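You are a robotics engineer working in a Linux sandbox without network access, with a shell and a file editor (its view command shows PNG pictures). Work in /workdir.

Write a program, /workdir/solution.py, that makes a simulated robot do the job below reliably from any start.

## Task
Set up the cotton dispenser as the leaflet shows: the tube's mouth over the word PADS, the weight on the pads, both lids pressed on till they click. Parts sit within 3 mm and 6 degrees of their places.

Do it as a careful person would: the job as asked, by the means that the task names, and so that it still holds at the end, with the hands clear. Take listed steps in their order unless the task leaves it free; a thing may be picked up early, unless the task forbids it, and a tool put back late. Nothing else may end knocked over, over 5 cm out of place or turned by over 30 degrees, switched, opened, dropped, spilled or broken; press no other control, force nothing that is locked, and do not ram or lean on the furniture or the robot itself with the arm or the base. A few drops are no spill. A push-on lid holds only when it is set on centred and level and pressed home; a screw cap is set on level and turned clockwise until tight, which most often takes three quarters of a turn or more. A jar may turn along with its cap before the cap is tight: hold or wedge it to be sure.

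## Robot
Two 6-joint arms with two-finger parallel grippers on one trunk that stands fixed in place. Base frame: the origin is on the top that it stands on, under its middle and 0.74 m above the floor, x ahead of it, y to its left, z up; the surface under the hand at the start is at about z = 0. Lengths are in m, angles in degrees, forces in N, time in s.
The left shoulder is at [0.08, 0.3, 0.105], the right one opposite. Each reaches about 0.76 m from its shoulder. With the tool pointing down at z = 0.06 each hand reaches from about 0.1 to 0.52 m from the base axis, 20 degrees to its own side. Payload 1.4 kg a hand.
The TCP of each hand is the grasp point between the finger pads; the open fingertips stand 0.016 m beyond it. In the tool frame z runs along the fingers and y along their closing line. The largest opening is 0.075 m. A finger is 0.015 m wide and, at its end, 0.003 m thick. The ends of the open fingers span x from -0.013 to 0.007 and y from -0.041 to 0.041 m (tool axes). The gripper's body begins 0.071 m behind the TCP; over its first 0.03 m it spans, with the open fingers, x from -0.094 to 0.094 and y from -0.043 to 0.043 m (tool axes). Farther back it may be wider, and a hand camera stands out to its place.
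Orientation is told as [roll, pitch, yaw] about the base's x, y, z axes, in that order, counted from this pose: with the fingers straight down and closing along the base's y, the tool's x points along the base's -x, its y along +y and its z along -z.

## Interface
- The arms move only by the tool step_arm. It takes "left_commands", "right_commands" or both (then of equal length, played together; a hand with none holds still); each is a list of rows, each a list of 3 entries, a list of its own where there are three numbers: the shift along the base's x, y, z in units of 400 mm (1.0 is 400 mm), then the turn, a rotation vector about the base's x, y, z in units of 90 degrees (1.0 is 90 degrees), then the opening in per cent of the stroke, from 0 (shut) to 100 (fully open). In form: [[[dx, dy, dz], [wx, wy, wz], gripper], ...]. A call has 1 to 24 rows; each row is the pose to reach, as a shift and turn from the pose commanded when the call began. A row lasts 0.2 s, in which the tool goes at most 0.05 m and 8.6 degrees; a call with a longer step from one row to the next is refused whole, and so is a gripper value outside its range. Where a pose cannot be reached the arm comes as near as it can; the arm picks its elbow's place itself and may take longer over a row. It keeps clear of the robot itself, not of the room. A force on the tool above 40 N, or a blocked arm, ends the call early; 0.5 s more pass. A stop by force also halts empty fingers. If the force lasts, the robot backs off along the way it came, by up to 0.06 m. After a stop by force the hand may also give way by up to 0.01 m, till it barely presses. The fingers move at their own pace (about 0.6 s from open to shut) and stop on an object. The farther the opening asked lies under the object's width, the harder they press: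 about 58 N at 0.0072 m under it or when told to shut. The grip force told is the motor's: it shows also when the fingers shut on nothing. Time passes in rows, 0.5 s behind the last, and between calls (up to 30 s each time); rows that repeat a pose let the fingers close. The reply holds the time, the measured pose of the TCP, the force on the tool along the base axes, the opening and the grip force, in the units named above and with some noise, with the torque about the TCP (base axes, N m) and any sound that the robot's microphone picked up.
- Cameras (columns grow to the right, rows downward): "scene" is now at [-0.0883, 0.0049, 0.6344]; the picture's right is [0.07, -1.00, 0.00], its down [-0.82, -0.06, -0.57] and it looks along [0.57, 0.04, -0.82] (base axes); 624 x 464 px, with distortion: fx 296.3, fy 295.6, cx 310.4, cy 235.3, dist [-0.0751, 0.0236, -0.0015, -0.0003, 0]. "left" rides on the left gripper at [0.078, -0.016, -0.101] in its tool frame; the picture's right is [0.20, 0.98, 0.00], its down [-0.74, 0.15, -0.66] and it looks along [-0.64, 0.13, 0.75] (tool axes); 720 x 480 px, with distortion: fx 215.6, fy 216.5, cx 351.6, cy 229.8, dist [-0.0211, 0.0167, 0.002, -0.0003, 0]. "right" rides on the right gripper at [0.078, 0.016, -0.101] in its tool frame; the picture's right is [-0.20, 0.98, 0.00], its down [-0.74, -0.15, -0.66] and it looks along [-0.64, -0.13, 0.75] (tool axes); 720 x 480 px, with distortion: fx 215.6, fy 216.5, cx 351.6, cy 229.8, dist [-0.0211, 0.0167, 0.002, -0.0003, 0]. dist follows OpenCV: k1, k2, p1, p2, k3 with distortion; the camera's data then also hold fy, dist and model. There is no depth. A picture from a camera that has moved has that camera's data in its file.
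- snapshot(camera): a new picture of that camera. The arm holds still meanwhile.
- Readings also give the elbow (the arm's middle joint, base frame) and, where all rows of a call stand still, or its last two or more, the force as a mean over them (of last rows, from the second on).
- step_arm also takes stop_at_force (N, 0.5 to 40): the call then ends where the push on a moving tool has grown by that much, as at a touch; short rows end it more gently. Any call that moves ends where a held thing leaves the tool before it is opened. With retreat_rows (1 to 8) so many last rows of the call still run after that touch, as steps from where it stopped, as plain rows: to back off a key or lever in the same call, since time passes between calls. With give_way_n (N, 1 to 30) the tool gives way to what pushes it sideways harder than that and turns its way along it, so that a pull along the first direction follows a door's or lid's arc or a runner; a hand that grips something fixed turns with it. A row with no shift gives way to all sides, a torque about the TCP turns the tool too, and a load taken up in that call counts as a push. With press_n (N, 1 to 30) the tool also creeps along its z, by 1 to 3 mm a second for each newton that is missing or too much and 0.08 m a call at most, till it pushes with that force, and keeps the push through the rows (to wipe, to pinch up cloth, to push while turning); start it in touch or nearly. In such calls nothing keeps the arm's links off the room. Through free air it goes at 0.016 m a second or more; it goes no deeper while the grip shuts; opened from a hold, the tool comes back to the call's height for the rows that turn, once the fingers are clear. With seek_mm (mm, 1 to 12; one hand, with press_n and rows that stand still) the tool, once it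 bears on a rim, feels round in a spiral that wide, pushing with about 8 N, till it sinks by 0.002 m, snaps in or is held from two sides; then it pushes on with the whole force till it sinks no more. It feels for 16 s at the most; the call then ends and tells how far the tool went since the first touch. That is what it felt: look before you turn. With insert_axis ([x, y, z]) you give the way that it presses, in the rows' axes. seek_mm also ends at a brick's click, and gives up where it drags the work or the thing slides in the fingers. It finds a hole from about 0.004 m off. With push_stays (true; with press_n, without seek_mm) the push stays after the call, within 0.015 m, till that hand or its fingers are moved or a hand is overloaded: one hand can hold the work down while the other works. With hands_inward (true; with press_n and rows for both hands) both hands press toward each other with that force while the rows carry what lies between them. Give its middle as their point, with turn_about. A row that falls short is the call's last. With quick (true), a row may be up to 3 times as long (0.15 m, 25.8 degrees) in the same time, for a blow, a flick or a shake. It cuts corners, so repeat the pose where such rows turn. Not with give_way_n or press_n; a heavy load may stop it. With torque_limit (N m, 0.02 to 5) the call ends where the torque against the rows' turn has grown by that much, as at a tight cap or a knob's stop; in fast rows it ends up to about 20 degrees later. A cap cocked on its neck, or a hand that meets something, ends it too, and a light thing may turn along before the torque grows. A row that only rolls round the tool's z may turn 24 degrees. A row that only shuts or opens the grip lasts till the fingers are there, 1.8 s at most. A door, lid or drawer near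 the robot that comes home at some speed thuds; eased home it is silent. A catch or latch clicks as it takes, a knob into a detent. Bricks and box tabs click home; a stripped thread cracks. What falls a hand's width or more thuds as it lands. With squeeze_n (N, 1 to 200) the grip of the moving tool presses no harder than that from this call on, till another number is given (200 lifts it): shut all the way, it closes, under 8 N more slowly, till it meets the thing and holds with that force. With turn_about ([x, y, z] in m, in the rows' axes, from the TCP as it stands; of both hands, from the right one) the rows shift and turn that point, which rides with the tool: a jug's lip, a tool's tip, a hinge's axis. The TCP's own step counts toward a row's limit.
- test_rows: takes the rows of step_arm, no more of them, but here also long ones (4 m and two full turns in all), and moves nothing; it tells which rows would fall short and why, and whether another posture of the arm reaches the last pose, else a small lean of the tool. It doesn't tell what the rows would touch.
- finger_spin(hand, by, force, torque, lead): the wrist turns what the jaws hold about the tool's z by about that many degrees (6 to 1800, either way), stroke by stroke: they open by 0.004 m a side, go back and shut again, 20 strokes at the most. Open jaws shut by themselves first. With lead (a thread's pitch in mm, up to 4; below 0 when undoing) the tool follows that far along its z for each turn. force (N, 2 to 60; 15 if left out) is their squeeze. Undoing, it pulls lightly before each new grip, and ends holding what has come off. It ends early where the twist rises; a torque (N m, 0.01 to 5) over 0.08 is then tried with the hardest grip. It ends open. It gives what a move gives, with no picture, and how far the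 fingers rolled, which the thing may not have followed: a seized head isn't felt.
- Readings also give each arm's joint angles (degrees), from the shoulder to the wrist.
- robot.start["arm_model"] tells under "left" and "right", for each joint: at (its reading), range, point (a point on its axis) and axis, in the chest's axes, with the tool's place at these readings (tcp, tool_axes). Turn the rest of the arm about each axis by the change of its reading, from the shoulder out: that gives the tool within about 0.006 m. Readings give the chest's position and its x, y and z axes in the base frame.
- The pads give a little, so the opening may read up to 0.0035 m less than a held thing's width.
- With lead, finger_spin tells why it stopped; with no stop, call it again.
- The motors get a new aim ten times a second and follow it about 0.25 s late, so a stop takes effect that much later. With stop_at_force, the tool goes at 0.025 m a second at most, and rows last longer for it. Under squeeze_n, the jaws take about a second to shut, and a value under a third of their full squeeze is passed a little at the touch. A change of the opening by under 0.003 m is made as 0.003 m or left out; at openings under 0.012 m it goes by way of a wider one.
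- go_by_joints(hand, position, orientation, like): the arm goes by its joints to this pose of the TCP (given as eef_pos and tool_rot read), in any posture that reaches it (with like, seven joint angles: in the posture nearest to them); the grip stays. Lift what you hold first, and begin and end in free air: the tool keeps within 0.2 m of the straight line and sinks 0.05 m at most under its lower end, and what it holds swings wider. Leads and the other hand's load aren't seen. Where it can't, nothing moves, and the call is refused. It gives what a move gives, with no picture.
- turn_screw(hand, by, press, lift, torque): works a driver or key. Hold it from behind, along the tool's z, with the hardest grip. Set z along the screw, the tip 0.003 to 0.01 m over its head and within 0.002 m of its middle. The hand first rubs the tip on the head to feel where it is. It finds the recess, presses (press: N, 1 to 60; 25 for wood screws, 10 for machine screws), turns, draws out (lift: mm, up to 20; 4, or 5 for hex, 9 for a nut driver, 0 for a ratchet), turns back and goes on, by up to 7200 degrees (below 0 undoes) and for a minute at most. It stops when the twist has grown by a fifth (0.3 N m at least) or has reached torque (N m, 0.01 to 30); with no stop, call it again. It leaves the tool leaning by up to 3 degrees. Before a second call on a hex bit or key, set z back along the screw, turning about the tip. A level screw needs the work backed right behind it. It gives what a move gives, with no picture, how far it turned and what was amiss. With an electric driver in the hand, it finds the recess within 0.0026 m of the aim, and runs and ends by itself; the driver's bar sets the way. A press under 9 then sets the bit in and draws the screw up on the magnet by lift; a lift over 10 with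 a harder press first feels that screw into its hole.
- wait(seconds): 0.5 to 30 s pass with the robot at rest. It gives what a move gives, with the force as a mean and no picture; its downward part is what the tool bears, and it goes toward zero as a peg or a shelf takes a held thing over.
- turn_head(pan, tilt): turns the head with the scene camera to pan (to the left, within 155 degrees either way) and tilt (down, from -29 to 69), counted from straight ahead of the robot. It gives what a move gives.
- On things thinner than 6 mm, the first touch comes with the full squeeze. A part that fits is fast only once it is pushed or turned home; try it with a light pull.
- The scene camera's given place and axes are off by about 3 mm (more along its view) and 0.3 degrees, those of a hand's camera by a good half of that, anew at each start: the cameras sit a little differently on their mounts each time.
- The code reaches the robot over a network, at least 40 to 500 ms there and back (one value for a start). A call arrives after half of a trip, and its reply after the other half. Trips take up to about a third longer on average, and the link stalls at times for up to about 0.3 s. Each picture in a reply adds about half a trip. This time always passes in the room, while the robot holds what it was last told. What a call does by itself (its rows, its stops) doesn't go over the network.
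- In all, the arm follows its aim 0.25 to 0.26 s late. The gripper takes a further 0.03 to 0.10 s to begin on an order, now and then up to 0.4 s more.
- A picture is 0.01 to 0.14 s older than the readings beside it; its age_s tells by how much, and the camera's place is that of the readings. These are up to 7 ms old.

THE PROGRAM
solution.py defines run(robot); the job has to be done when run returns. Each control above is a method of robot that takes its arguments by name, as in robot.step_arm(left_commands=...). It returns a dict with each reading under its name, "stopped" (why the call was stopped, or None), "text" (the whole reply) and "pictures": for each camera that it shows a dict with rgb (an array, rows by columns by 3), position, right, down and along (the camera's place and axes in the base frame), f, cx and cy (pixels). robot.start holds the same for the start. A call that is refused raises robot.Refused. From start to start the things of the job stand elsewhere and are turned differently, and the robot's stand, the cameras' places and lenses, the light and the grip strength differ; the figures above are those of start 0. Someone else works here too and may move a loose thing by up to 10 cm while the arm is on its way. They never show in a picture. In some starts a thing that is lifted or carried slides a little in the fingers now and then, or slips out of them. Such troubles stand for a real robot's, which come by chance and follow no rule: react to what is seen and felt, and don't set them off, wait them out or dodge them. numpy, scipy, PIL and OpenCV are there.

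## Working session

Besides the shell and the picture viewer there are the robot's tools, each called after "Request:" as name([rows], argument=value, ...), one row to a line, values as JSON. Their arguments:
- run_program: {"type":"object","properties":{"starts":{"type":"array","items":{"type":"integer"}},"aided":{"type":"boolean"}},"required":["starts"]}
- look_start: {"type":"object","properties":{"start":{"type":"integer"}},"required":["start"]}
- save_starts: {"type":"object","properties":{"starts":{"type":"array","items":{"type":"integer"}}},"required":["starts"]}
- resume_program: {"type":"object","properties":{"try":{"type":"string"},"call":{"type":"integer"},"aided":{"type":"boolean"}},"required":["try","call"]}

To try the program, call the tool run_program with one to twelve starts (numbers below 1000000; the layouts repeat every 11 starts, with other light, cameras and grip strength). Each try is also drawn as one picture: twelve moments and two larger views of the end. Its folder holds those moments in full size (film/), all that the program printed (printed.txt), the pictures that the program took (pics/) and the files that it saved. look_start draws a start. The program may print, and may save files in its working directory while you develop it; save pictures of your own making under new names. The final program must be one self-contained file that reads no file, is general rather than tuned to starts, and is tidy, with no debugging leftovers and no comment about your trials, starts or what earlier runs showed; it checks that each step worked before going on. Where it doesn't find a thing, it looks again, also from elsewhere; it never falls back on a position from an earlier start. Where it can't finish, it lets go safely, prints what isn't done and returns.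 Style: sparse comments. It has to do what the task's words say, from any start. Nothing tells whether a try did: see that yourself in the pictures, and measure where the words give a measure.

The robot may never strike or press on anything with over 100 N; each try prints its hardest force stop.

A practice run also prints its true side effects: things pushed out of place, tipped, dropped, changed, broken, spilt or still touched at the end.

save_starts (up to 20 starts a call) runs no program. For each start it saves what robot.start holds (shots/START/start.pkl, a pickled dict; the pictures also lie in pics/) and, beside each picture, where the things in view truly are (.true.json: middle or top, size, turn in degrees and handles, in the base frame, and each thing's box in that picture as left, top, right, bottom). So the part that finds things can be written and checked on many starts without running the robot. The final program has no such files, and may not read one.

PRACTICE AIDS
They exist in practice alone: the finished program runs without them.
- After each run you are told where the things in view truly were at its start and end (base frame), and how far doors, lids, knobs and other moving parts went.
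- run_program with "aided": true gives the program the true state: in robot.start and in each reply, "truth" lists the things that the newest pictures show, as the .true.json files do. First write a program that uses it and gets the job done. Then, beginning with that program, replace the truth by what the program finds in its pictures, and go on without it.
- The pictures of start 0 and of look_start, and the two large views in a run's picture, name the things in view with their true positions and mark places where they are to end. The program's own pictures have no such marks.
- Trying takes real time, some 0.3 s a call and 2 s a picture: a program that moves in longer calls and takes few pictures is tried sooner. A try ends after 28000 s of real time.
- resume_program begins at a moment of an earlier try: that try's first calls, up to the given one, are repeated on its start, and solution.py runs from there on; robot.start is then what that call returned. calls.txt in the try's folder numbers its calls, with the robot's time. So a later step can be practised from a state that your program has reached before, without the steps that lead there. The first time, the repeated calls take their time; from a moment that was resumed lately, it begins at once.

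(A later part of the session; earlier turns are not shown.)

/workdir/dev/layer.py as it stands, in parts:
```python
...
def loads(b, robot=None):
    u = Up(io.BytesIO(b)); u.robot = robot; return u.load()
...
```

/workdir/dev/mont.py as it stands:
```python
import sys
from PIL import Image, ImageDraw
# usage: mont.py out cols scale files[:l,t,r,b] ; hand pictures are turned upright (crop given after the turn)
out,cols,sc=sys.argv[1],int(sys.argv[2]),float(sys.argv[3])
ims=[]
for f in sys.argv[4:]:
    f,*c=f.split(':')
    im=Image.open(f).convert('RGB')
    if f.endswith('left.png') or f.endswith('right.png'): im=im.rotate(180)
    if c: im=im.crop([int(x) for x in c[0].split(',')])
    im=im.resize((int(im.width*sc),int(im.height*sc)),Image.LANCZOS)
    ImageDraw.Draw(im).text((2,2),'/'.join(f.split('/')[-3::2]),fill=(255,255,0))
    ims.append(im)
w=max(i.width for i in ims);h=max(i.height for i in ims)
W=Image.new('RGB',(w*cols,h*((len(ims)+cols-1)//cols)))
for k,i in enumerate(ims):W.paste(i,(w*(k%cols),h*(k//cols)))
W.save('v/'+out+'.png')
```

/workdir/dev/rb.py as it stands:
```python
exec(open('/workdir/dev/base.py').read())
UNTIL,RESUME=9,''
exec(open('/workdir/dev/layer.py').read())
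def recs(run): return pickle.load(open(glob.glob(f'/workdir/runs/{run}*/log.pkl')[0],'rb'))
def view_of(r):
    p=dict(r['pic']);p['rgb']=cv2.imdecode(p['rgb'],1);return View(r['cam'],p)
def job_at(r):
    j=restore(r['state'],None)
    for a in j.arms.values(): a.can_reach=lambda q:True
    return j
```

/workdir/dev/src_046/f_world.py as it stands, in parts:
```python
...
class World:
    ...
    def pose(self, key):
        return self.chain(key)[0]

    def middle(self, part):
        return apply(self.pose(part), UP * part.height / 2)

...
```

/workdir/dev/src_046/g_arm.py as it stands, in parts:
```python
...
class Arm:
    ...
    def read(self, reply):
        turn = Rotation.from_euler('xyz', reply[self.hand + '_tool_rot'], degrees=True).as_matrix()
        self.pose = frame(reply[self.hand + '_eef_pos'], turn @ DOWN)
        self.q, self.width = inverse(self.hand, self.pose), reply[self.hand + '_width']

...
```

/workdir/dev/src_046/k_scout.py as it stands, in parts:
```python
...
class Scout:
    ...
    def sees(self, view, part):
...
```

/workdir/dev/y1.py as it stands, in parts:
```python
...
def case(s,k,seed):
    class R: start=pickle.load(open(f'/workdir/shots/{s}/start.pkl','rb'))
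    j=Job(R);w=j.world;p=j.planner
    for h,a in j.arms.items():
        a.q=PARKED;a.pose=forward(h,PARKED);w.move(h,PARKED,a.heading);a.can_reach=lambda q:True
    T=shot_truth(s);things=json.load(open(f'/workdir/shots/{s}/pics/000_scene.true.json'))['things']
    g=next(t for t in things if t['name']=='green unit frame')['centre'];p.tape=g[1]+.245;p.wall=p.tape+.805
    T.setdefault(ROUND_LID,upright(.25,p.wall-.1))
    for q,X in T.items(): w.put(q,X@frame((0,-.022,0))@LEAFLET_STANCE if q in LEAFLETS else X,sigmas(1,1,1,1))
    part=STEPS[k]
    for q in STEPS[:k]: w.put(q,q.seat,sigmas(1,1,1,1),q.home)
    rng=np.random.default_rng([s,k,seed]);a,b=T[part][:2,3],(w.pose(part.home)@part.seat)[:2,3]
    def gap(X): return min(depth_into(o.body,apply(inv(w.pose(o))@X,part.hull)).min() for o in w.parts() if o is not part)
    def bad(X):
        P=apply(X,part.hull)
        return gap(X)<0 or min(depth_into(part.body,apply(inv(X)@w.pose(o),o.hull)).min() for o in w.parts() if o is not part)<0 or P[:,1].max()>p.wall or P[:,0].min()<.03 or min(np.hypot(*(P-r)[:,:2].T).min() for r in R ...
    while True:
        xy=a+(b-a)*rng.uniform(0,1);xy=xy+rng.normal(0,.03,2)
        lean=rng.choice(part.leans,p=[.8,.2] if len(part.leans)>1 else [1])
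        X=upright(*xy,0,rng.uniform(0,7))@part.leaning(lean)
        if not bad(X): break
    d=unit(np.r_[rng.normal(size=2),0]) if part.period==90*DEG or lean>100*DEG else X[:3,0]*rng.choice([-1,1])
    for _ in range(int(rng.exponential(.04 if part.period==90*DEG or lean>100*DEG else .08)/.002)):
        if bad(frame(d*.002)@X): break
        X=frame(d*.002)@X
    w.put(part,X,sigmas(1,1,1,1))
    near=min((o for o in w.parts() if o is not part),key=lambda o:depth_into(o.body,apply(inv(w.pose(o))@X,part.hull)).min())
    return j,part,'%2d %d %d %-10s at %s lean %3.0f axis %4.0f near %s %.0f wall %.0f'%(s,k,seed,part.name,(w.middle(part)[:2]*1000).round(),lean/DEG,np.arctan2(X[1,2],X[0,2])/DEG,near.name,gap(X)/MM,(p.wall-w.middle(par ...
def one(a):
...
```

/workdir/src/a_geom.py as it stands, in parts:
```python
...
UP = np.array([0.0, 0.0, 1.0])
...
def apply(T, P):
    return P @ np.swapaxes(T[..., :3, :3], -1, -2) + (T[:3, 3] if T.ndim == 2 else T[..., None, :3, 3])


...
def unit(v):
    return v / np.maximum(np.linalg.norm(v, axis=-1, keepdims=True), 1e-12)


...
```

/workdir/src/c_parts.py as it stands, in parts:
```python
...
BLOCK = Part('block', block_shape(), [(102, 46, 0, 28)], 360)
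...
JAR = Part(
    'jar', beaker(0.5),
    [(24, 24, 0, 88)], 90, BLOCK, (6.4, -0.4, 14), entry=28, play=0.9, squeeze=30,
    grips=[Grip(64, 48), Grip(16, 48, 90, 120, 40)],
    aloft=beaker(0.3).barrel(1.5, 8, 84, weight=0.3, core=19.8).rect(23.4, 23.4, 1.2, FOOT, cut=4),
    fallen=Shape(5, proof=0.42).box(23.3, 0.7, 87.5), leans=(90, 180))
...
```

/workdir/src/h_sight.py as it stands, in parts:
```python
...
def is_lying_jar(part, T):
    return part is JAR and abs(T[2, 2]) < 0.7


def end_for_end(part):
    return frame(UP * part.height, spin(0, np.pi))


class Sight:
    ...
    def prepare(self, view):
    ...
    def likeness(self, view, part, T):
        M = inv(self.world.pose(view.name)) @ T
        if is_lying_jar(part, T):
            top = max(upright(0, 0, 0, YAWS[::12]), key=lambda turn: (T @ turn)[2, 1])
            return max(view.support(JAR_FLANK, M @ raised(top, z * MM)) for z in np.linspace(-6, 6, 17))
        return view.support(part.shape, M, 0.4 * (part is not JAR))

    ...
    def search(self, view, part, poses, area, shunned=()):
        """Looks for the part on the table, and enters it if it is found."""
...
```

View /workdir/v/m1.png

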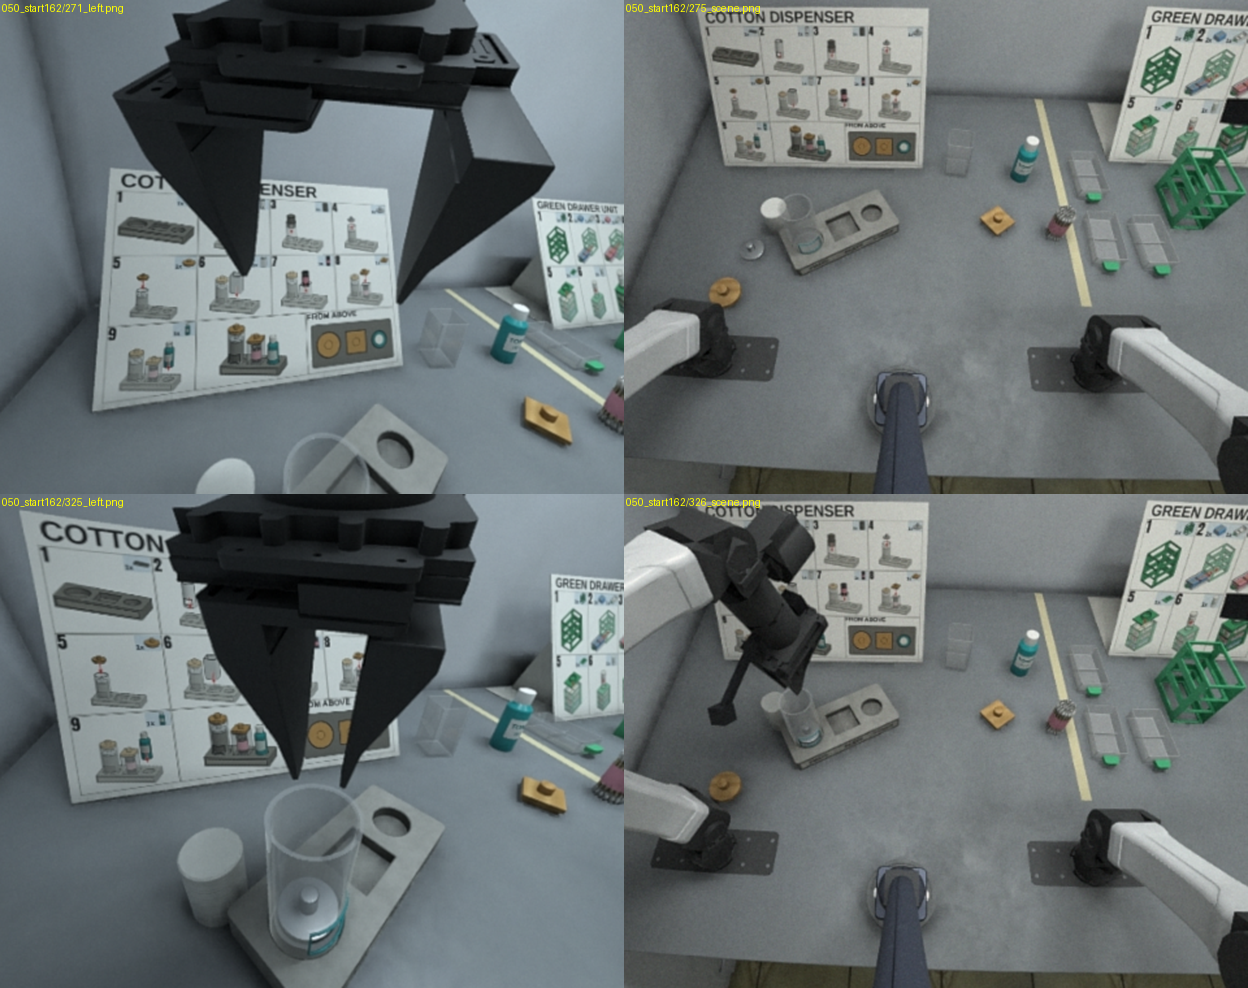

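```bash
cd /workdir; ls runs/050_start164/pics | grep png | tail -14 | tr '\n' ' '; cat dev/u2.py; cat dev/layer.py | head -120
```

```text
279_scene.png 285_right.png 287_right.png 304_scene.png 305_scene.png 308_right.png 313_right.png 315_right.png 321_scene.png 325_left.png 332_scene.png 335_right.png 341_scene.png 345_left.png exec(open('/workdir/dev/base.py').read())
run=sys.argv[1];a,b=map(int,sys.argv[2:4])
calls=[l.split() for l in open(f'/workdir/runs/{run}/calls.txt')]
files=sorted(glob.glob(f'/workdir/runs/{run}/pics/*.json'));files=[f for f in files if 'true' not in f and '/000_' not in f]
st=pickle.load(open('/workdir/shots/0/start.pkl','rb'));mount={}
for h in SIDES:
    T=frame(st[h+'_eef_pos'],Rotation.from_euler('xyz',st[h+'_tool_rot'],degrees=True).as_matrix()@DOWN);mount[h]=inv(T)@View(h,st['pictures'][h]).told
k=0;line=''
for c in calls:
    n=int(c[0])
    if c[3]=='snapshot':
        f=files[k];k+=1;p=json.load(open(f));cam=f.split('_')[-1][:-5]
        if a<=n<=b:
            s=''
            if cam!='scene':
                T=frame(p['position'],Rotation.from_matrix(np.c_[p['right'],p['down'],p['along']]).as_matrix())@inv(mount[cam]);s=f'{(T[:3,3]*1000).round()} q {(inverse(cam,T)/DEG).round()}'
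            print(line,'|',n,c[1],f.split('/')[-1][:-5],s)
        line=''
    else: line+=c[3][0]


# ================================================================ dev layer
import pickle, time, io, traceback
np.set_printoptions(precision=2, suppress=True, linewidth=190)
ALLP = LEAFLETS + [BLOCK] + list(STEPS)
TN = {'dispenser block': BLOCK, 'pad tube': TUBE, 'cotton pad stack': PADS, 'steel weight': WEIGHT, 'round bamboo lid': ROUND_LID, 'square bud jar': JAR, 'cotton bud sheaf': BUDS, 'square bamboo lid': SQUARE_LID, 'toner bottle': TONER}
GRIPS = [g for p in STEPS for g in p.grips[:2]] + [g for p in STEPS for g in p.grips[2:]]
class D: bad = 0; out = None; n = 0; t = 0; truth = {}; t0 = time.time(); recs = []; job = None; last = None; pic = None
def L(*a):
    if D.out: print(f'[{D.n} {D.t:.0f}]', *a, file=D.out, flush=True)
class Pk(pickle.Pickler):
    def persistent_id(s, o):
        if isinstance(o, Part): return ALLP.index(o)
        if isinstance(o, Grip): return 100 + GRIPS.index(o)
        if isinstance(o, Spy): return -1
class Up(pickle.Unpickler):
    robot = None
    def persistent_load(s, i): return s.robot if i < 0 else GRIPS[i - 100] if i >= 100 else ALLP[i] if i < len(ALLP) else "stub%d" % i
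def dumps(o):
    f = io.BytesIO(); Pk(f).dump(o); return f.getvalue()
def loads(b, robot=None):
    u = Up(io.BytesIO(b)); u.robot = robot; return u.load()
def plain(o): return {k: v for k, v in vars(o).items() if k not in ('robot', 'world', 'arms', 'sight', 'planner', 'view', 'hands', 'scout', 'backdrops')}
def pieces(job): return dict(job=job, world=job.world, planner=job.planner, sight=job.sight, scout=job.scout, **job.arms)
def state(job): return dumps({k: plain(o) for k, o in pieces(job).items()})
def restore(b, robot):
    job = Job.__new__(Job); job.robot = robot; job.world = World(); job.arms = {}
    for h in SIDES:
        a = job.arms[h] = Arm.__new__(Arm); a.robot, a.world, a.clicks = robot, job.world, 0
    job.sight = Sight(robot, job.world, job.arms); job.planner = Planner(job.world, job.arms)
    job.hands = Hands(job.world, job.arms, job.planner); job.scout = Scout(robot, job.world, job.sight, job.planner, job.hands); job.heard = {}
    S = loads(b, robot)
    for k, o in pieces(job).items(): vars(o).update(S.get(k, {}))
    for a in job.arms.values():
        if not hasattr(a, 'first'): a.first, a.bias, a.evidence = frame(R=DOWN), np.zeros(3), 1e6 * np.eye(3)
    return job
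class Spy:
    def __init__(s, r): s.r = r; s.start = r.start; s.Refused = r.Refused; s.note(r.start)
    def note(s, rep):
        D.t = rep.get('time_s', D.t)
        tr = rep.get('truth') or []
        for t in (tr['things'] if isinstance(tr, dict) and 'things' in tr else tr):
            if isinstance(t, dict) and t.get('name') in TN:
                p = TN[t['name']]; o = D.truth.get(p); D.truth[p] = dict(t, n=D.n)
                if o and D.job and not isinstance(D.job.world.parent.get(p), (tuple, Part)) and np.linalg.norm(np.subtract(o['centre'], t['centre'])) > .006:
                    L('!! moved', p.name, o['centre'], t['centre'], 'tilt', t.get('tilt'), 'yaw', o['yaw'], t['yaw'])
    def __getattr__(s, name):
        def call(**kw):
            D.n += 1
            if time.time() - D.t0 > getattr(D, 'cap', 2300): L('CAP'); raise KeyboardInterrupt
            rep = getattr(s.r, name)(**kw); s.note(rep)
            if name == 'snapshot':
                D.pic = D.n
                p = dict(rep['pictures'][kw['camera']]); p['rgb'] = cv2.imencode('.png', np.asarray(p['rgb'], np.uint8))[1]
                D.recs.append(dict(n=D.n, kind='pic', cam=kw['camera'], pic=p, state=state(D.job), truth=dumps(D.truth)))
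            elif name != 'test_rows':
                D.last = rep
                D.recs.append(dict(n=D.n, kind=name, kw=kw, rep={k: v for k, v in rep.items() if k not in ('pictures', 'truth')}))
                odd = [l for l in rep['text'].split('\n') if not l.startswith(('time_s', 'left_', 'right_', 'chest', 'head', 'left joints', 'right joints', 'stops so far')) and l.strip()]
                if rep['stopped'] or odd: L('!!', name, odd)
                for h, a in D.job.arms.items() if D.job else ():
                    if a.load() and abs(rep[h + '_width'] - a.width) > .25 * MM and a.opening == 0: L('!! width', a.width, rep[h + '_width'], rep[h + '_grip_force'])
            elif 'fall short' in rep['text']: L('  short:', rep['text'][:170].replace('\n', ' '))
            return rep
        return call
def hook(cls, name):
    def deco(f):
        if hasattr(cls, name):
            orig = getattr(cls, name)
            setattr(cls, name, lambda s, *a, **k: f(lambda: orig(s, *a, **k), s, *a, **k))
    return deco
def mmdeg(v): return np.r_[v[:3] / MM, v[3:] / DEG]
def vs_truth(w, part):
    t = D.truth.get(part)
    if not t or part not in w.value: return ''
    T = w.pose(part); c = apply(T, UP * part.height / 2)
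    return 'err%s %s %.1f' % ('' if t['n'] == D.pic else '(old)', ((c - t['centre']) / MM).round(1), wrap(yaw_of(T) - t.get('yaw', 0) * DEG, part.period or 1e-6) / DEG)
FITS = []
@hook(View, 'fit')
def _(go, s, *a, **k):
    f = go(); FITS.append(f); return f
@hook(Sight, 'observe')
def _(go, s, view, part, *a, **k):
    FITS.clear(); M = s.world.relative(view.name, part)[0]; R = s.world.pose(part)[:3, :3]
    r = go(); d = untwist(inv(M) @ s.world.relative(view.name, part)[0])
    L('    obs', view.name, part.name, r, ' '.join('q%.2f s%.0f n%d' % (f.quality, f.strain, f.count) if f else '-' for f in FITS), 'd', mmdeg(np.r_[R @ d[:3], R @ d[3:]]).round(1), vs_truth(s.world, part))
    D.recs.append(dict(n=D.pic, kind='obs', part=ALLP.index(part), res=r, before=M, after=s.world.relative(view.name, part)[0], fits=[f and tuple(f) for f in FITS]))
    return r
@hook(Sight, 'search')
def _(go, s, view, part, *a, **k):
    t = time.time(); r = go(); L('  search', view.name, part.name, r, '%.1fs' % (time.time() - t), vs_truth(s.world, part)); return r
@hook(Sight, 'candidates')
def _(go, s, *a, **k):
    r = go(); L('    cands', [(round(float(c[0]), 2), *(c[1][:2, 3] * 1000).round().astype(int).tolist()) for c in sorted(r, key=lambda c: -c[0])[:4]]); return r
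@hook(Sight, 'find_fingers')
def _(go, s, view):
    FITS.clear(); go(); L('fingers', view.name, [f and round(f.quality, 2) for f in FITS], mmdeg(untwist(s.world.value[view.name])))
@hook(Arm, 'follow')
def _(go, s, path, *a, **k):
    go(); L('   follow', s.hand, 'to', (s.q / DEG).round(), 'miss', (s.q - path[-1]) / DEG, 'mm', ((s.pose - forward(s.hand, np.array(path[-1])))[:3, 3] / MM).round(1), 'F', np.array(D.last[s.hand + '_force']))
@hook(Arm, 'stroke')
def _(go, s, goal, way):
    q = s.q; go(); L('   stroke', way.astype(int), 'by', (goal - q) / DEG, 'miss', (s.q - goal) / DEG)
@hook(Arm, 'bow')
def _(go, s, angle, push=0):
    q = s.q; go(); L('   bow %.2f push %.0f' % (angle / DEG, push), 'moved', (s.q - q) / DEG, 'F', np.array(D.last[s.hand + '_force']))
@hook(Arm, 'grip')
def _(go, s, *a, **k):
    go(); L('   grip', a, 'width %.1f' % (s.width / MM), D.last and D.last[s.hand + '_grip_force'])
@hook(Hands, 'trim')
def _(go, s, arm, key, goal, *a, **k):
    def e():
        e, J = s.miss(arm, key, goal); r = e - J[:, 1] * e[2] / J[2, 1]; r[2] = e[2]; return mmdeg(r)
    e0 = e(); r = go(); L('  trim', e0, '->', e()); return r
@hook(Hands, 'lower')
def _(go, s, arm, key, goal, *a, **k):
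    r = go(); L('  lower rest', mmdeg(-s.miss(arm, key, goal)[0])); return r
for nm in ('pick', 'insert', 'press', 'step', 'recover', 'set_down'):
    @hook(Job, nm)
```

```bash
cd /workdir; cat src/d_view.py
```

```text
# ---------------------------------------------------------------- fitting models to pictures

Fit = namedtuple('Fit', 'pose info pull count quality strain')


class View:
    """One picture, and the fitting of edge models to it."""

    def __init__(self, name, picture):
        self.name = name
        rgb = np.asarray(picture['rgb'], np.float32)
        self.size = np.array(rgb.shape[1::-1])
        self.focal = np.array([picture['f'], picture.get('fy', picture['f'])])
        self.centre = np.array([picture['cx'], picture['cy']])
        self.dist = np.array(picture.get('dist', np.zeros(5)), float)
        axes = np.c_[picture['right'], picture['down'], picture['along']]
        self.told = frame(picture['position'], Rotation.from_matrix(axes).as_matrix())
        grey = rgb.mean(2) + 1
        lit = grey > np.percentile(grey, 35)
        self.level = float(np.median(grey[lit]))
        self.rgb = cv2.GaussianBlur(rgb / np.median(rgb[lit] / grey[lit, None], 0), (0, 0), 0.6)
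        grey = self.rgb.mean(2)
        self.noise = max(0.5, 1.48 * float(np.median(np.abs(grey[:, 2:] - grey[:, :-2])[lit[:, 2:]])))
        self.covered, self.stale = np.zeros((2, *grey.shape), np.uint8)

    def compare(self, earlier, spared):
        """Marks as stale where no edge has come or gone since an earlier picture, except round a point."""
        if np.allclose(self.told, earlier.told, atol=1e-3):
            change = self.rgb - earlier.rgb * np.median((self.rgb + 1) / (earlier.rgb + 1))
            change = np.abs(cv2.GaussianBlur(change, (0, 0), 1.5) - cv2.GaussianBlur(change, (0, 0), 5)).max(2)
            self.stale |= cv2.erode(np.uint8(change < 5 * np.median(change)), np.ones((11, 11)))
            cv2.circle(self.stale, self.project(spared).astype(int).tolist(), 30, 0, -1)

    def project(self, P):
        z = np.maximum(P[..., 2], 1e-3)
        x, y = np.clip(P[..., 0] / z, -4, 4), np.clip(P[..., 1] / z, -4, 4)
        k1, k2, p1, p2, k3 = self.dist
        r2 = x * x + y * y
        k = 1 + r2 * (k1 + r2 * (k2 + r2 * k3))
        u = x * k + 2 * p1 * x * y + p2 * (r2 + 2 * x * x)
        v = y * k + 2 * p2 * x * y + p1 * (r2 + 2 * y * y)
        return np.stack([u, v], -1) * self.focal + self.centre

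    def sample(self, uv, image=None):
        image = self.rgb if image is None else image
        flat = uv.reshape(-1, 2).astype(np.float32)
        n = len(flat)
        grid = np.pad(flat, ((0, -n % 1024), (0, 0))).reshape(-1, 1024, 2)
        out = cv2.remap(image, grid, None, cv2.INTER_LINEAR, borderMode=cv2.BORDER_REPLICATE)
        return out.reshape((-1,) + image.shape[2:])[:n].reshape(uv.shape[:-1] + image.shape[2:])

    def shows(self, P, uv, masked=True):
        seen = (P[..., 2] > 0.015) & (uv > 4).all(-1) & (uv < self.size - 5).all(-1)
        return seen & (self.sample(uv, self.covered) == 0) if masked else seen

    def cover(self, P, margin=2):
        """Marks the hull of the points P (camera frame) as hidden."""
        if len(P) and P[:, 2].min() > 0.005:
            hull = cv2.convexHull(np.clip(self.project(P), -4000, 4000).round().astype(np.int32))
            cv2.fillConvexPoly(self.covered, hull, 255)
            cv2.polylines(self.covered, [hull], True, 255, 2 * margin)

    def outline(self, shape, M, screens=(), masked=True, framed=True):
        """The edge samples of a shape at pose M (camera frame) that this picture can show."""
        eye = inv(M)[:3, 3]
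        E = shape.edges(eye)
        P = apply(M, E[:, :3])
        seen = ~shape.hides(eye, E[:, :3], 0.1 * MM) & (self.shows(P, self.project(P), masked) | (not framed))
        for other, pose in screens:
            back = inv(pose)
            seen &= ~other.hides(back[:3, 3], apply(back, P), -0.7 * MM, 0.98)
        ray = unit(E[:, :3] - eye)
        across = np.cross(ray, unit(E[:, 3:6]))
        seen &= (np.linalg.norm(across, axis=1) > 0.2) & ((E[:, 9] != RIM) | (ray[:, 2] < -0.17))
        seen &= (E[:, 9] != FOOT) | ((ray * E[:, 6:9]).sum(1) < 0)
        seen &= (E[:, 9] != TEAL) | (np.abs((unit(across) * E[:, 6:9]).sum(1)) > 0.25)
        pixel = unit(across) * (P[:, 2] ** 2 / np.linalg.norm(P, axis=1) / self.focal[0])[:, None]
        inner, crowded = np.ones(len(E), bool), np.zeros(len(E), bool)
        for s in (-1, 1):  # an inner edge right beside the outline can't be told from it
            near, far = (shape.hides(eye, E[:, :3] + s * k * pixel, reach=9) for k in (0.5, 3.0))
            crowded |= near & ~far
            inner &= near
        E[~inner & (E[:, 9] >= STEP), 9] = shape.skin
        E[E[:, 9] == TOP, 9] = BRIGHT
        return E[seen & ~(inner & crowded)]

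    def trace(self, E, M):
        """Pixels, tangents, outward normals, line widths, and pixel motion per twist of the part."""
        R = M[:3, :3]
        P = apply(M, E[:, :3])
        uv = self.project(P)
        D = np.stack([self.project(P + 1e-5 * R[:, i]) - uv for i in range(3)], 2) / 1e-5
        along = np.einsum('nij,nj->ni', D, E[:, 3:6])
        normal = unit(along[:, ::-1] * [1, -1])
        out = np.einsum('ni,nij,nj->n', normal, D, E[:, 6:9])
        normal *= np.where(out < 0, -1, 1)[:, None]
        gain = np.linalg.norm(np.einsum('ni,nij->nj', normal, D), axis=1)
        width = E[:, 10] * np.where(E[:, 9] == RIM, np.abs(out), gain)
        return uv, along, normal, width, np.concatenate([D, np.cross(E[:, None, :3], D)], 2)

    def contrast(self, kind, at, normal, width, along=None, image=None, reach=1.0):
        """Edge strength, in units of noise, at pixels at[sample, trial]."""
        out = np.zeros(at.shape[:2], np.float32)
        for k in np.unique(kind).astype(int):
            i = kind == k
            n = normal[i] if normal.ndim == 3 else normal[i, None]
            taps = [0] if along is None else [t * along[i, None] for t in (-0.4, -0.2, 0, 0.2, 0.4)]

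            def colour(offset):
                return sum(self.sample(at[i] + offset * n + t, image) for t in taps) / len(taps)

            if k == STEP:
                d = colour(-reach) - colour(reach)
                grey = d @ MIXES[BRIGHT]
                out[i] = np.sqrt(np.maximum(2 * (d * d) @ MIXES[BRIGHT] - grey ** 2, 0))
            elif k < RIM:
                out[i] = (colour(-reach) - colour(reach)) @ MIXES[k]
            else:
                mix = MIXES[k]
                w = width[i].reshape(i.sum(), -1, 1)
                middle = (colour(w / 4) + colour(-w / 4)) @ mix / 2
                a, b = (middle - colour(s * (w / 2 + 1.3 * reach)) @ mix for s in (-1, 1))
                out[i] = (a * b > 0) * ((a + b) / 2 - 0.25 * np.sign(a) * np.abs(a - b))
        return out / self.noise

    def match(self, E, M, reach):
        """For each sample: offset to the likeliest edge along its normal, trust in it, Jacobian."""
        uv, along, normal, width, J = self.trace(E, M)
        d = np.arange(-reach - 0.5, reach + 0.6, 0.5)
        c = self.contrast(E[:, 9], uv[:, None] + d[:, None] * normal[:, None], normal, width, along).clip(0)
        mid = c[:, 1:-1]
        peak = (mid >= c[:, :-2]) & (mid > c[:, 2:])
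        merit = peak * mid / (mid + 8) * np.exp(-0.5 * (d[1:-1] / (0.7 * reach)) ** 2)
        i, k = np.arange(len(E)), merit.argmax(1) + 1
        a, b, e = c[i, k - 1], c[i, k], c[i, k + 1]
        offset = d[k] + 0.25 * np.clip((a - e) / np.minimum(a - 2 * b + e, -1e-6), -1, 1)
        trust = (merit.max(1) > 0) * b ** 3 / (b ** 3 + 2.2 ** 3)
        return offset, trust, np.einsum('ni,nij->nj', normal, J)

    def refine(self, shape, M0, prior, start, screens=(), masked=True, reaches=(4, 3, 2, 2)):
        """Pulls the pose onto the nearest edges. Gives a Fit, or None where too little shows."""
        stiff, M = np.linalg.inv(prior), start
        for reach in reaches:
            E = self.outline(shape, M, screens, masked)
            if len(E) < 12:
                return None
            offset, trust, J = self.match(E, M, reach)
            away, step = untwist(inv(M0) @ M), np.zeros(6)
            for scale in np.geomspace(reach * 0.7, max(0.45, reach * 0.2), 5):
                agree = trust / (1 + ((offset - J @ step) / scale / 1.5) ** 2) ** 2
                w = agree * E[:, 11] / 0.6 ** 2
                step = np.linalg.solve(J.T * w @ J + stiff, J.T @ (w * offset) - stiff @ away)
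            M = M @ twist(step)
        w *= min(1.0, 250 / max(w.sum(), 1e-6))
        away, info = untwist(inv(M0) @ M), J.T * w @ J
        return Fit(M, info, info @ away + J.T @ (w * (offset - J @ step)), len(E),
                   float(agree @ E[:, 11] / E[:, 11].sum()), float(away @ stiff @ away))

    def fit(self, shape, M, prior, screens=(), masked=True):
        """Best pose near M, where prior is the covariance of M's error as a twist of the part."""
        E = self.outline(shape, M, screens, masked)
        if len(E) < 12:
            return None
        E = E[::len(E) // 130 + 1]
        uv, _, normal, width, J = self.trace(E, M)
        shift = J.mean(0)
        spread = shift @ prior @ shift.T
        span = np.minimum(3.2 * np.sqrt(np.diag(spread)), 60)
        starts = [M]
        if span.max() > 3:
            pitch = max(1.0, span.max() / 25)
            grid = np.stack(np.meshgrid(*(np.arange(-s, s + pitch, pitch) for s in span)), -1).reshape(-1, 2)
            pull = grid @ np.linalg.inv(spread)
            cost = (pull * grid).sum(1)
            grid, steps, cost = grid[cost < 12], pull[cost < 12] @ shift @ prior, cost[cost < 12]
            at = uv[:, None] + np.einsum('nij,kj->nki', J, steps)
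            c = self.contrast(E[:, 9], at, normal, width, image=cv2.GaussianBlur(self.rgb, (0, 0), 1.1), reach=1.6)
            score = E[:, 11] @ (c / (np.abs(c) + 3)) / E[:, 11].sum() - 0.003 * cost
            for _ in range(3):
                if len(score) and score.max() > 0:
                    k = score.argmax()
                    starts.append(M @ twist(steps[k]))
                    score[np.linalg.norm(grid - grid[k], axis=1) < 4] = 0
        reaches = (5, 4, 3) if span.max() > 12 else (3,)
        fits = [self.refine(shape, M, prior, start, screens, masked, reaches) for start in starts]
        fits = [self.refine(shape, M, prior, f.pose, screens, masked, (2,)) for f in fits if f]
        best = max(filter(None, fits), key=lambda f: f.quality - 0.003 * f.strain, default=None)
        return best and self.refine(shape, M, prior, best.pose, screens, masked, (3, 2, 2))

    def support(self, shape, M, par=0.0):
        """Summed edge strength along the outline; each sample scores from -1 to 1, less par."""
        E = self.outline(shape, M)
        if not len(E):
            return 0.0
        uv, along, normal, width, _ = self.trace(E, M)
        c = self.contrast(E[:, 9], uv[:, None], normal, width, along)[:, 0]
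        return E[:, 11] @ (c / (np.abs(c) + 2) - par)

    def scan(self, part, camera, stances, area):
        """Poses of a part that rests, in one of the stances, within a table area; the likeliest first."""
        back, tile, found = inv(camera), 0.16 * camera[2, 3], []
        extent = np.ptp(part.shape.rows[:, :3], axis=0).max()
        blurred = {}
        for x in np.arange(area[0][0] + tile / 2, area[1][0] + tile / 2, tile):
            for y in np.arange(area[0][1] + tile / 2, area[1][1] + tile / 2, tile):
                middle = apply(back, np.array([x, y, 0.03]))
                if middle[2] < 0.06 or (np.abs(self.project(middle) - self.centre) > 0.55 * self.size).any():
                    continue
                pixel = middle[2] / self.focal[0]
                blur = int(np.clip(extent / pixel / 45 + 0.5, 1, 3))
                if blur not in blurred:
                    blurred[blur] = cv2.GaussianBlur(self.rgb, (0, 0), 0.7 * blur)
                n = int(tile / (1.4 * blur * pixel)) + 1
                shifts = np.array([(i, j, 0) for i in range(n) for j in range(n)]) / n * tile - [tile / 2, tile / 2, 0]
                shifts = shifts[(shifts[:, :2] + [x, y] < area[1] + MM).all(1)]
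                for stance in stances:
                    T = frame((x, y, 0)) @ stance
                    E = self.outline(part.shape_at(T, True), back @ T, framed=False)
                    if len(E) < 12:
                        continue
                    E = E[::len(E) // 60 + 1]
                    uv, _, normal, width, _ = self.trace(E, back @ T)
                    if np.linalg.cond(np.cov(uv.T)) > 18:  # a disc seen edge-on would fit any line
                        continue
                    P = apply(back, apply(T, E[:, :3])[:, None] + shifts).astype(np.float32)
                    at = self.project(P)
                    c = self.contrast(E[:, 9], at, normal, width, image=blurred[blur], reach=blur)
                    w = E[:, 11:] * self.shows(P, at)
                    score = (w * c / (np.abs(c) + 2)).sum(0) / np.maximum(w.sum(0), 0.7 * E[:, 11].sum())
                    found.append((score.max(), frame(shifts[score.argmax()]) @ T))
        return [T for _, T in sorted(found, key=lambda f: -f[0])]
```

```bash
cd /workdir; P=runs/050_start164/pics; python dev/mont.py m1 3 1.6 $P/308_right.png:220,220,520,460 $P/313_right.png:220,220,520,460 $P/315_right.png:220,220,520,460 $P/325_left.png:220,220,520,460 $P/335_right.png:220,220,520,460 $P/345_left.png:220,220,520,460; cat dev/base.py; cat dev/j3.py | head -50
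```

```text
import pickle,sys,time,glob,json
for f in sorted(glob.glob('/workdir/src/*.py')): exec(compile(open(f).read(),f,'exec'))
np.set_printoptions(precision=2,suppress=True,linewidth=170)
TN={'dispenser block':BLOCK,'pad tube':TUBE,'cotton pad stack':PADS,'steel weight':WEIGHT,'round bamboo lid':ROUND_LID,'square bud jar':JAR,'cotton bud sheaf':BUDS,'square bamboo lid':SQUARE_LID,'toner bottle':TONER,'dispenser leaflet':LEAFLETS[0]}
def shot_truth(s):
    T={}
    for c in ('scene','left','right'):
        for t in json.load(open(f'/workdir/shots/{s}/pics/000_{c}.true.json'))['things']:
            if t['name'] in TN: T[TN[t['name']]]=upright(*t['centre'][:2],0,t['yaw']*DEG)
    return T
def sheet(tiles,cols,name='a'):
    h=max(t.shape[0] for t in tiles);w=max(t.shape[1] for t in tiles)
    W=np.zeros((h*((len(tiles)+cols-1)//cols),w*cols,3),np.uint8)
    for k,t in enumerate(tiles):W[k//cols*h:k//cols*h+t.shape[0],k%cols*w:k%cols*w+t.shape[1]]=t
    cv2.imwrite(f'/workdir/v/{name}.png',W)
def draw(v,items,s=3,crop=True,size=None,r=9):
    im=np.clip(v.rgb[...,::-1]*110/v.level,0,255).astype(np.uint8)
    im[v.covered>0,2]=im[v.covered>0,2]//2+50
    A=np.vstack([v.project(apply(M,v.outline(sh,M,masked=False)[:,:3])) for sh,M in items]+[np.zeros((0,2))])
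    if crop and len(A): lo=np.maximum(A.min(0)-12,0).astype(int);hi=np.minimum(A.max(0)+12,v.size).astype(int)
    else: lo=v.size*0;hi=v.size
    if size: s=size/(hi-lo).max()
    im=cv2.resize(im[lo[1]:hi[1],lo[0]:hi[0]],None,fx=s,fy=s,interpolation=cv2.INTER_CUBIC)
    for u in A[:len(A)*(r>0)]: cv2.circle(im,tuple(np.round(((u-lo+.5)*s-.5)*8).astype(int)),r,(0,255,255),-1,cv2.LINE_AA,3)
    return im
def scatter(x,y,bad,s=None,size=520):
    im=np.full((size,size,3),255,np.uint8);lo=np.array([x.min(),y.min()]);hi=np.array([x.max(),y.max()])
    for i in range(len(x)):
        u=(np.array([x[i],y[i]])-lo)/(hi-lo)*(size-60)+40
        cv2.circle(im,(int(u[0]),size-int(u[1])),int(3 if s is None else s[i]),(0,0,255) if bad[i] else (0,160,0),-1)
    for t in np.linspace(0,1,6):
        v=lo+(hi-lo)*t;k=int(t*(size-60)+40)
        cv2.putText(im,'%.3g'%v[0],(k-15,size-10),0,.35,0);cv2.putText(im,'%.3g'%v[1],(0,size-k),0,.35,0)
    return im
# failed entries: true-est against what the contact height would suggest
exec(open('/workdir/dev/rb.py').read())
import re
for f in sorted(glob.glob('/workdir/runs/%s*/out.txt'%sys.argv[1])):
    run=f.split('/')[-2];part=None;pic=None;ev=[]
    for l in open(f):
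        if '== insert' in l: part=next(p for p in STEPS if p.name in l);k=0
        if '== step' in l or '== recover' in l or '== press' in l: part=None
        if not part: continue
        n=int(l[1:].split()[0])
        if ' obs ' in l: pic=n;k=0
        m=re.search(r'lower rest \[([^\]]*)\]',l)
        if m:
            e=np.array(m.group(1).split(),float)
            H=[part.entry-4.5*MM]+sorted({max(sunk(part), part.entry - 0.015), sunk(part)}, reverse=True)
            if e[2]>(5 if k else 2.5): ev.append((part,pic,(H[k]-part.entry)/MM+e[2],k))
            k+=1
    if not ev: continue
    R={r['n']:r for r in recs(run) if r['kind']=='pic'}
    for part,pic,lev,k in ev:
        r=R[pic];j=job_at(r);t=loads(r['truth']);w=j.world;b=t[BLOCK]
        v=j.sight.prepare(view_of(r));j.scout.sees(v,BLOCK)
        if part.home is not BLOCK: j.sight.observe(v,part.home)
        j.scout.sees(v,part);Rb=spin(2,-b['yaw']*DEG)
        tb=Rb@(np.array(t[part]['centre'])-t[part.home]['centre']);eb=w.pose(BLOCK)[:3,:3].T@(w.middle(part)-w.middle(part.home))
        s=Rb@(w.pose(r['cam'])-w.pose(part))[:3,3]
        print(run[:3],run[-2:],pic,part.name,'stage',k,'contact %.1f'%lev,'est-true',((eb-tb)/MM).round(1),'suggested',(s/s[2]*lev).round(1),'true xy',((tb-part.seat[:3,3])[:2]/MM).round(1),'tilt',t[part]['tilt'],flush=True)
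```

View /workdir/v/m1.png

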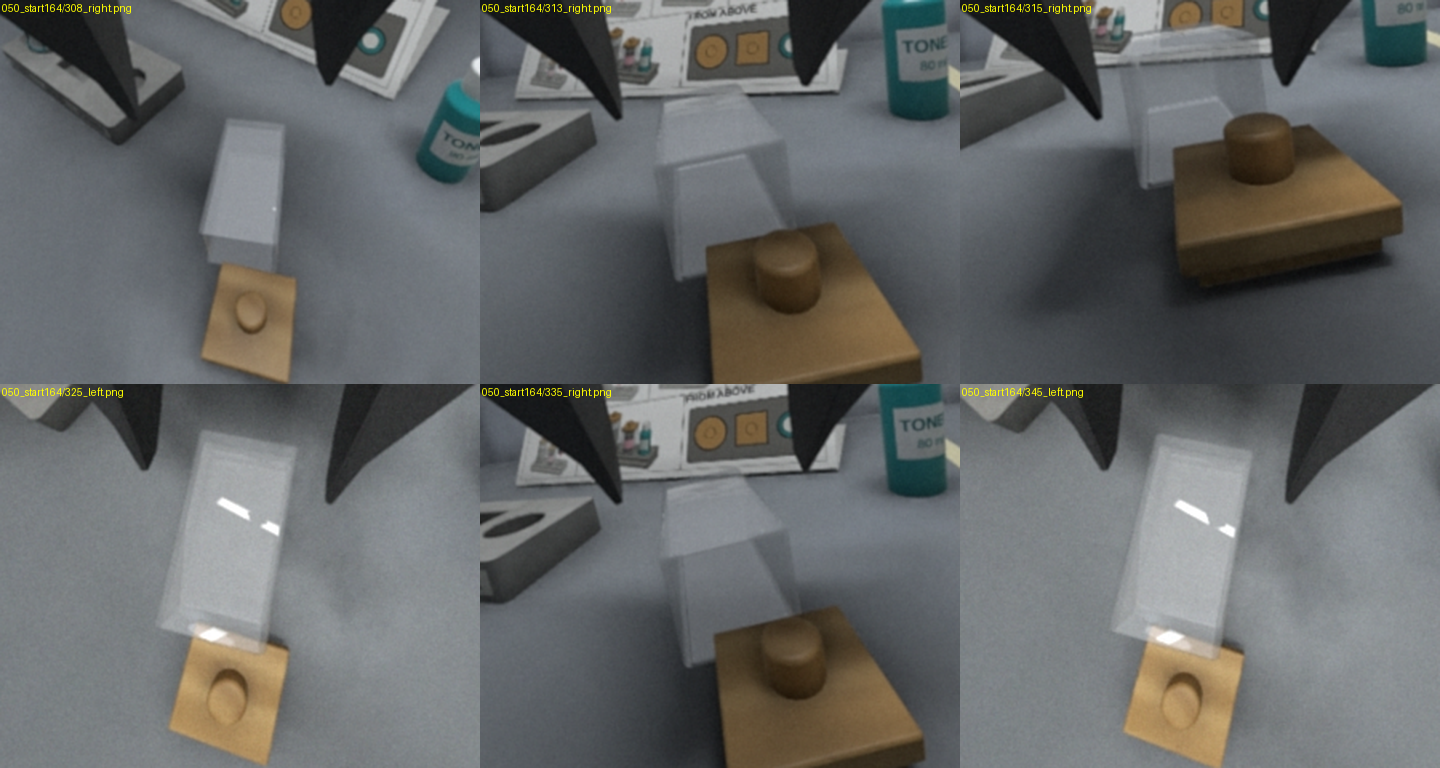

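```bash
cd /workdir; cat dev/rb.py; cat > dev/z1.py <<'E'
exec(open('/workdir/dev/rb.py').read())
import re,os
runs=[f.split('/')[-2] for f in sorted(glob.glob('/workdir/runs/0[345]*/out.txt')) if re.search('DROPPED jar|moved jar',open(f).read()) and os.path.exists(f.replace('out.txt','log.pkl'))]
for run in runs[-int(sys.argv[1]):]:
  try:
    for r in recs(run):
        if r['kind']!='pic': continue
        t=loads(r['truth']).get(JAR)
        if not t or not 60<t.get('tilt',0)<120 or t['n']!=r['n']: continue
        j=job_at(r);w=j.world
        if JAR not in w.value or w.parent[JAR] is not None or not is_lying_jar(JAR,w.pose(JAR)): continue
        v=j.sight.prepare(view_of(r));j.scout.sees(v,BLOCK)
        if not j.scout.sees(v,JAR): continue
        T=w.pose(JAR);c=w.pose(r['cam'])[:3,3]
        el=[np.degrees(np.arcsin(unit(c-apply(T,UP*z)-UP*.024)[2])) for z in (0,.088)]
        print(run,r['n'],r['cam'],'axis %4.0f'%np.degrees(np.arctan2(T[1,2],T[0,2])),'xy',np.array(t['centre'][:2]),'el %.0f dist %.2f'%(min(el),np.linalg.norm(c-w.middle(JAR))),'lead %.1f'%(j.sight.likeness(v,JAR,T)-j.sight.likeness(v,JAR,T@end_for_end(JAR))),flush=True)
  except Exception as e: print(run,'err',e)
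E
timeout 550 python dev/z1.py 14
```

```text
exec(open('/workdir/dev/base.py').read())
UNTIL,RESUME=9,''
exec(open('/workdir/dev/layer.py').read())
def recs(run): return pickle.load(open(glob.glob(f'/workdir/runs/{run}*/log.pkl')[0],'rb'))
def view_of(r):
    p=dict(r['pic']);p['rgb']=cv2.imdecode(p['rgb'],1);return View(r['cam'],p)
def job_at(r):
    j=restore(r['state'],None)
    for a in j.arms.values(): a.can_reach=lambda q:True
    return j
036_start102 271 left axis  -89 xy [ 0.29 -0.13] el 43 dist 0.28 lead -2.8
036_start102 275 left axis   91 xy [ 0.29 -0.13] el 16 dist 0.18 lead -6.7
036_start102 281 scene axis  -88 xy [ 0.29 -0.13] el 53 dist 0.74 lead 4.8
036_start102 286 right axis  -90 xy [ 0.29 -0.13] el 61 dist 0.18 lead 8.2
036_start102 288 right axis  -90 xy [ 0.29 -0.13] el 53 dist 0.14 lead 9.4
036_start102 301 scene axis  -95 xy [ 0.36 -0.08] el 51 dist 0.77 lead -3.7
036_start102 308 left axis  -89 xy [ 0.36 -0.08] el 43 dist 0.28 lead 4.8
036_start102 315 right axis  -88 xy [ 0.36 -0.08] el 62 dist 0.19 lead 5.7
036_start102 317 right axis  -88 xy [ 0.36 -0.08] el 53 dist 0.15 lead 7.2
036_start103 330 right axis -103 xy [ 0.35 -0.14] el 46 dist 0.28 lead 11.1
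036_start103 334 right axis -102 xy [ 0.35 -0.14] el 52 dist 0.17 lead 11.2
036_start103 336 right axis -102 xy [ 0.35 -0.14] el 42 dist 0.13 lead 11.0
036_start103 353 scene axis -179 xy [ 0.28 -0.02] el 54 dist 0.73 lead 11.3
036_start103 363 left axis  180 xy [ 0.28 -0.02] el 50 dist 0.27 lead 4.7
036_start103 370 right axis -180 xy [ 0.28 -0.02] el 67 dist 0.19 lead 8.8
036_start103 372 right axis -180 xy [ 0.28 -0.02] el 57 dist 0.15 lead 9.8
036_start105 419 left axis  179 xy [0.25 0.03] el 53 dist 0.27 lead 11.5
036_start105 424 left axis  179 xy [0.25 0.03] el 72 dist 0.19 lead 1.3
036_start105 426 left axis  179 xy [0.25 0.03] el 67 dist 0.14 lead 6.0
036_start107 308 right axis  -66 xy [ 0.39 -0.15] el 52 dist 0.27 lead 4.9
036_start107 315 left axis  -65 xy [ 0.39 -0.15] el 14 dist 0.18 lead 5.8
036_start107 317 left axis  -66 xy [ 0.39 -0.15] el 4 dist 0.16 lead 1.9
036_start107 333 left axis  -64 xy [ 0.38 -0.15] el 34 dist 0.30 lead 3.5
036_start107 338 right axis  -66 xy [ 0.38 -0.15] el 50 dist 0.28 lead 10.4
036_start107 345 left axis  -65 xy [ 0.38 -0.15] el 22 dist 0.18 lead 10.3
036_start107 347 left axis  -65 xy [ 0.38 -0.15] el 12 dist 0.16 lead 11.6
036_start107 368 right axis  -90 xy [ 0.2  -0.13] el 47 dist 0.28 lead 11.1
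036_start107 373 right axis  -90 xy [ 0.2  -0.13] el 63 dist 0.19 lead 5.0
036_start107 375 right axis  -90 xy [ 0.2  -0.13] el 54 dist 0.15 lead -1.3
036_start98 276 left axis  -90 xy [ 0.22 -0.07] el 34 dist 0.30 lead 0.7
036_start98 286 right axis   88 xy [ 0.22 -0.07] el 48 dist 0.27 lead -6.2
036_start98 296 left axis   88 xy [ 0.22 -0.07] el 58 dist 0.27 lead -1.5
036_start98 353 left axis  -93 xy [ 0.22 -0.07] el 72 dist 0.27 lead 0.5
036_start99 196 right axis -121 xy [ 0.26 -0.02] el 51 dist 0.27 lead 5.6
036_start99 200 right axis -121 xy [ 0.26 -0.02] el 8 dist 0.17 lead 3.1
036_start99 215 left axis -121 xy [ 0.26 -0.02] el 44 dist 0.28 lead 3.6
036_start99 221 right axis -120 xy [ 0.26 -0.02] el 14 dist 0.18 lead 1.2
036_start99 223 right axis -121 xy [ 0.26 -0.02] el 4 dist 0.17 lead -1.7
044_start98 181 right axis   31 xy [ 0.22 -0.07] el 51 dist 0.26 lead -10.1
044_start98 185 right axis -149 xy [ 0.22 -0.07] el 14 dist 0.18 lead 0.7
044_start98 197 scene axis -147 xy [ 0.22 -0.06] el 58 dist 0.68 lead 2.5
044_start98 207 left axis -137 xy [ 0.22 -0.06] el 57 dist 0.27 lead 9.2
044_start98 213 right axis -137 xy [ 0.22 -0.06] el 17 dist 0.18 lead 0.4
044_start98 215 right axis -137 xy [ 0.22 -0.06] el 5 dist 0.17 lead 1.0
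050_start160 271 right axis -155 xy [ 0.3  -0.15] el 53 dist 0.25 lead 2.5
050_start160 275 right axis   25 xy [ 0.3  -0.15] el 50 dist 0.20 lead 12.9
050_start160 277 right axis   25 xy [ 0.3  -0.15] el 42 dist 0.16 lead 14.5
050_start160 295 left axis   92 xy [0.23 0.14] el 54 dist 0.28 lead -7.2
050_start160 299 left axis  -88 xy [0.23 0.14] el 70 dist 0.18 lead -1.9
050_start160 301 left axis  -88 xy [0.23 0.14] el 64 dist 0.14 lead -0.1
050_start161 378 left axis -135 xy [ 0.2  -0.02] el 50 dist 0.27 lead 7.5
050_start161 384 right axis -134 xy [ 0.2  -0.02] el 54 dist 0.17 lead 8.9
050_start161 386 right axis -134 xy [ 0.2  -0.02] el 43 dist 0.13 lead 11.0
050_start161 401 scene axis  179 xy [0.33 0.01] el 51 dist 0.75 lead 11.2
050_start161 406 left axis  179 xy [0.33 0.01] el 50 dist 0.27 lead 16.2
050_start161 423 left axis  179 xy [0.33 0.01] el 47 dist 0.27 lead 11.4
050_start161 430 right axis  179 xy [0.33 0.01] el 65 dist 0.19 lead 4.5
050_start161 432 right axis  179 xy [0.33 0.01] el 57 dist 0.15 lead 0.6
050_start163 414 right axis  -64 xy [ 0.33 -0.06] el 52 dist 0.27 lead 6.4
050_start163 418 right axis  -64 xy [ 0.33 -0.06] el 66 dist 0.18 lead 3.7
050_start163 420 right axis  -64 xy [ 0.33 -0.06] el 61 dist 0.14 lead 1.7
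050_start164 270 right axis   24 xy [ 0.25 -0.1 ] el 51 dist 0.27 lead -10.1
050_start164 274 right axis -156 xy [ 0.25 -0.1 ] el 15 dist 0.18 lead -1.2
050_start164 276 right axis -157 xy [ 0.25 -0.1 ] el 5 dist 0.16 lead -11.1
050_start164 282 scene axis   25 xy [ 0.25 -0.1 ] el 56 dist 0.71 lead 0.7
050_start164 286 left axis   24 xy [ 0.25 -0.1 ] el 72 dist 0.18 lead -2.7
050_start164 292 scene axis -156 xy [ 0.25 -0.1 ] el 56 dist 0.71 lead -0.8
050_start164 295 right axis -155 xy [ 0.25 -0.1 ] el 18 dist 0.19 lead -12.9
050_start164 301 scene axis   25 xy [ 0.25 -0.1 ] el 56 dist 0.71 lead 0.7
050_start164 305 left axis   24 xy [ 0.25 -0.1 ] el 71 dist 0.18 lead -5.0
050_start165 263 right axis   36 xy [ 0.16 -0.06] el 52 dist 0.28 lead -6.2
050_start165 267 right axis -145 xy [ 0.16 -0.06] el 62 dist 0.18 lead 2.1
050_start165 269 right axis -145 xy [ 0.16 -0.06] el 52 dist 0.14 lead 3.3
050_start165 286 right axis  -89 xy [ 0.32 -0.17] el 55 dist 0.27 lead 6.8
050_start165 291 right axis  -89 xy [ 0.32 -0.17] el 65 dist 0.19 lead 6.4
050_start165 293 right axis  -89 xy [ 0.32 -0.17] el 59 dist 0.15 lead 4.2
050_start165 334 right axis   17 xy [ 0.21 -0.14] el 52 dist 0.27 lead -9.1
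050_start165 338 right axis -164 xy [ 0.21 -0.14] el 70 dist 0.18 lead 8.1
050_start165 340 right axis -164 xy [ 0.21 -0.14] el 62 dist 0.14 lead 12.2
050_start165 362 left axis  -90 xy [ 0.31 -0.17] el 39 dist 0.29 lead 2.9
050_start165 368 right axis  -89 xy [ 0.31 -0.17] el 66 dist 0.19 lead 5.0
050_start165 370 right axis  -89 xy [ 0.31 -0.17] el 57 dist 0.15 lead 4.1
```

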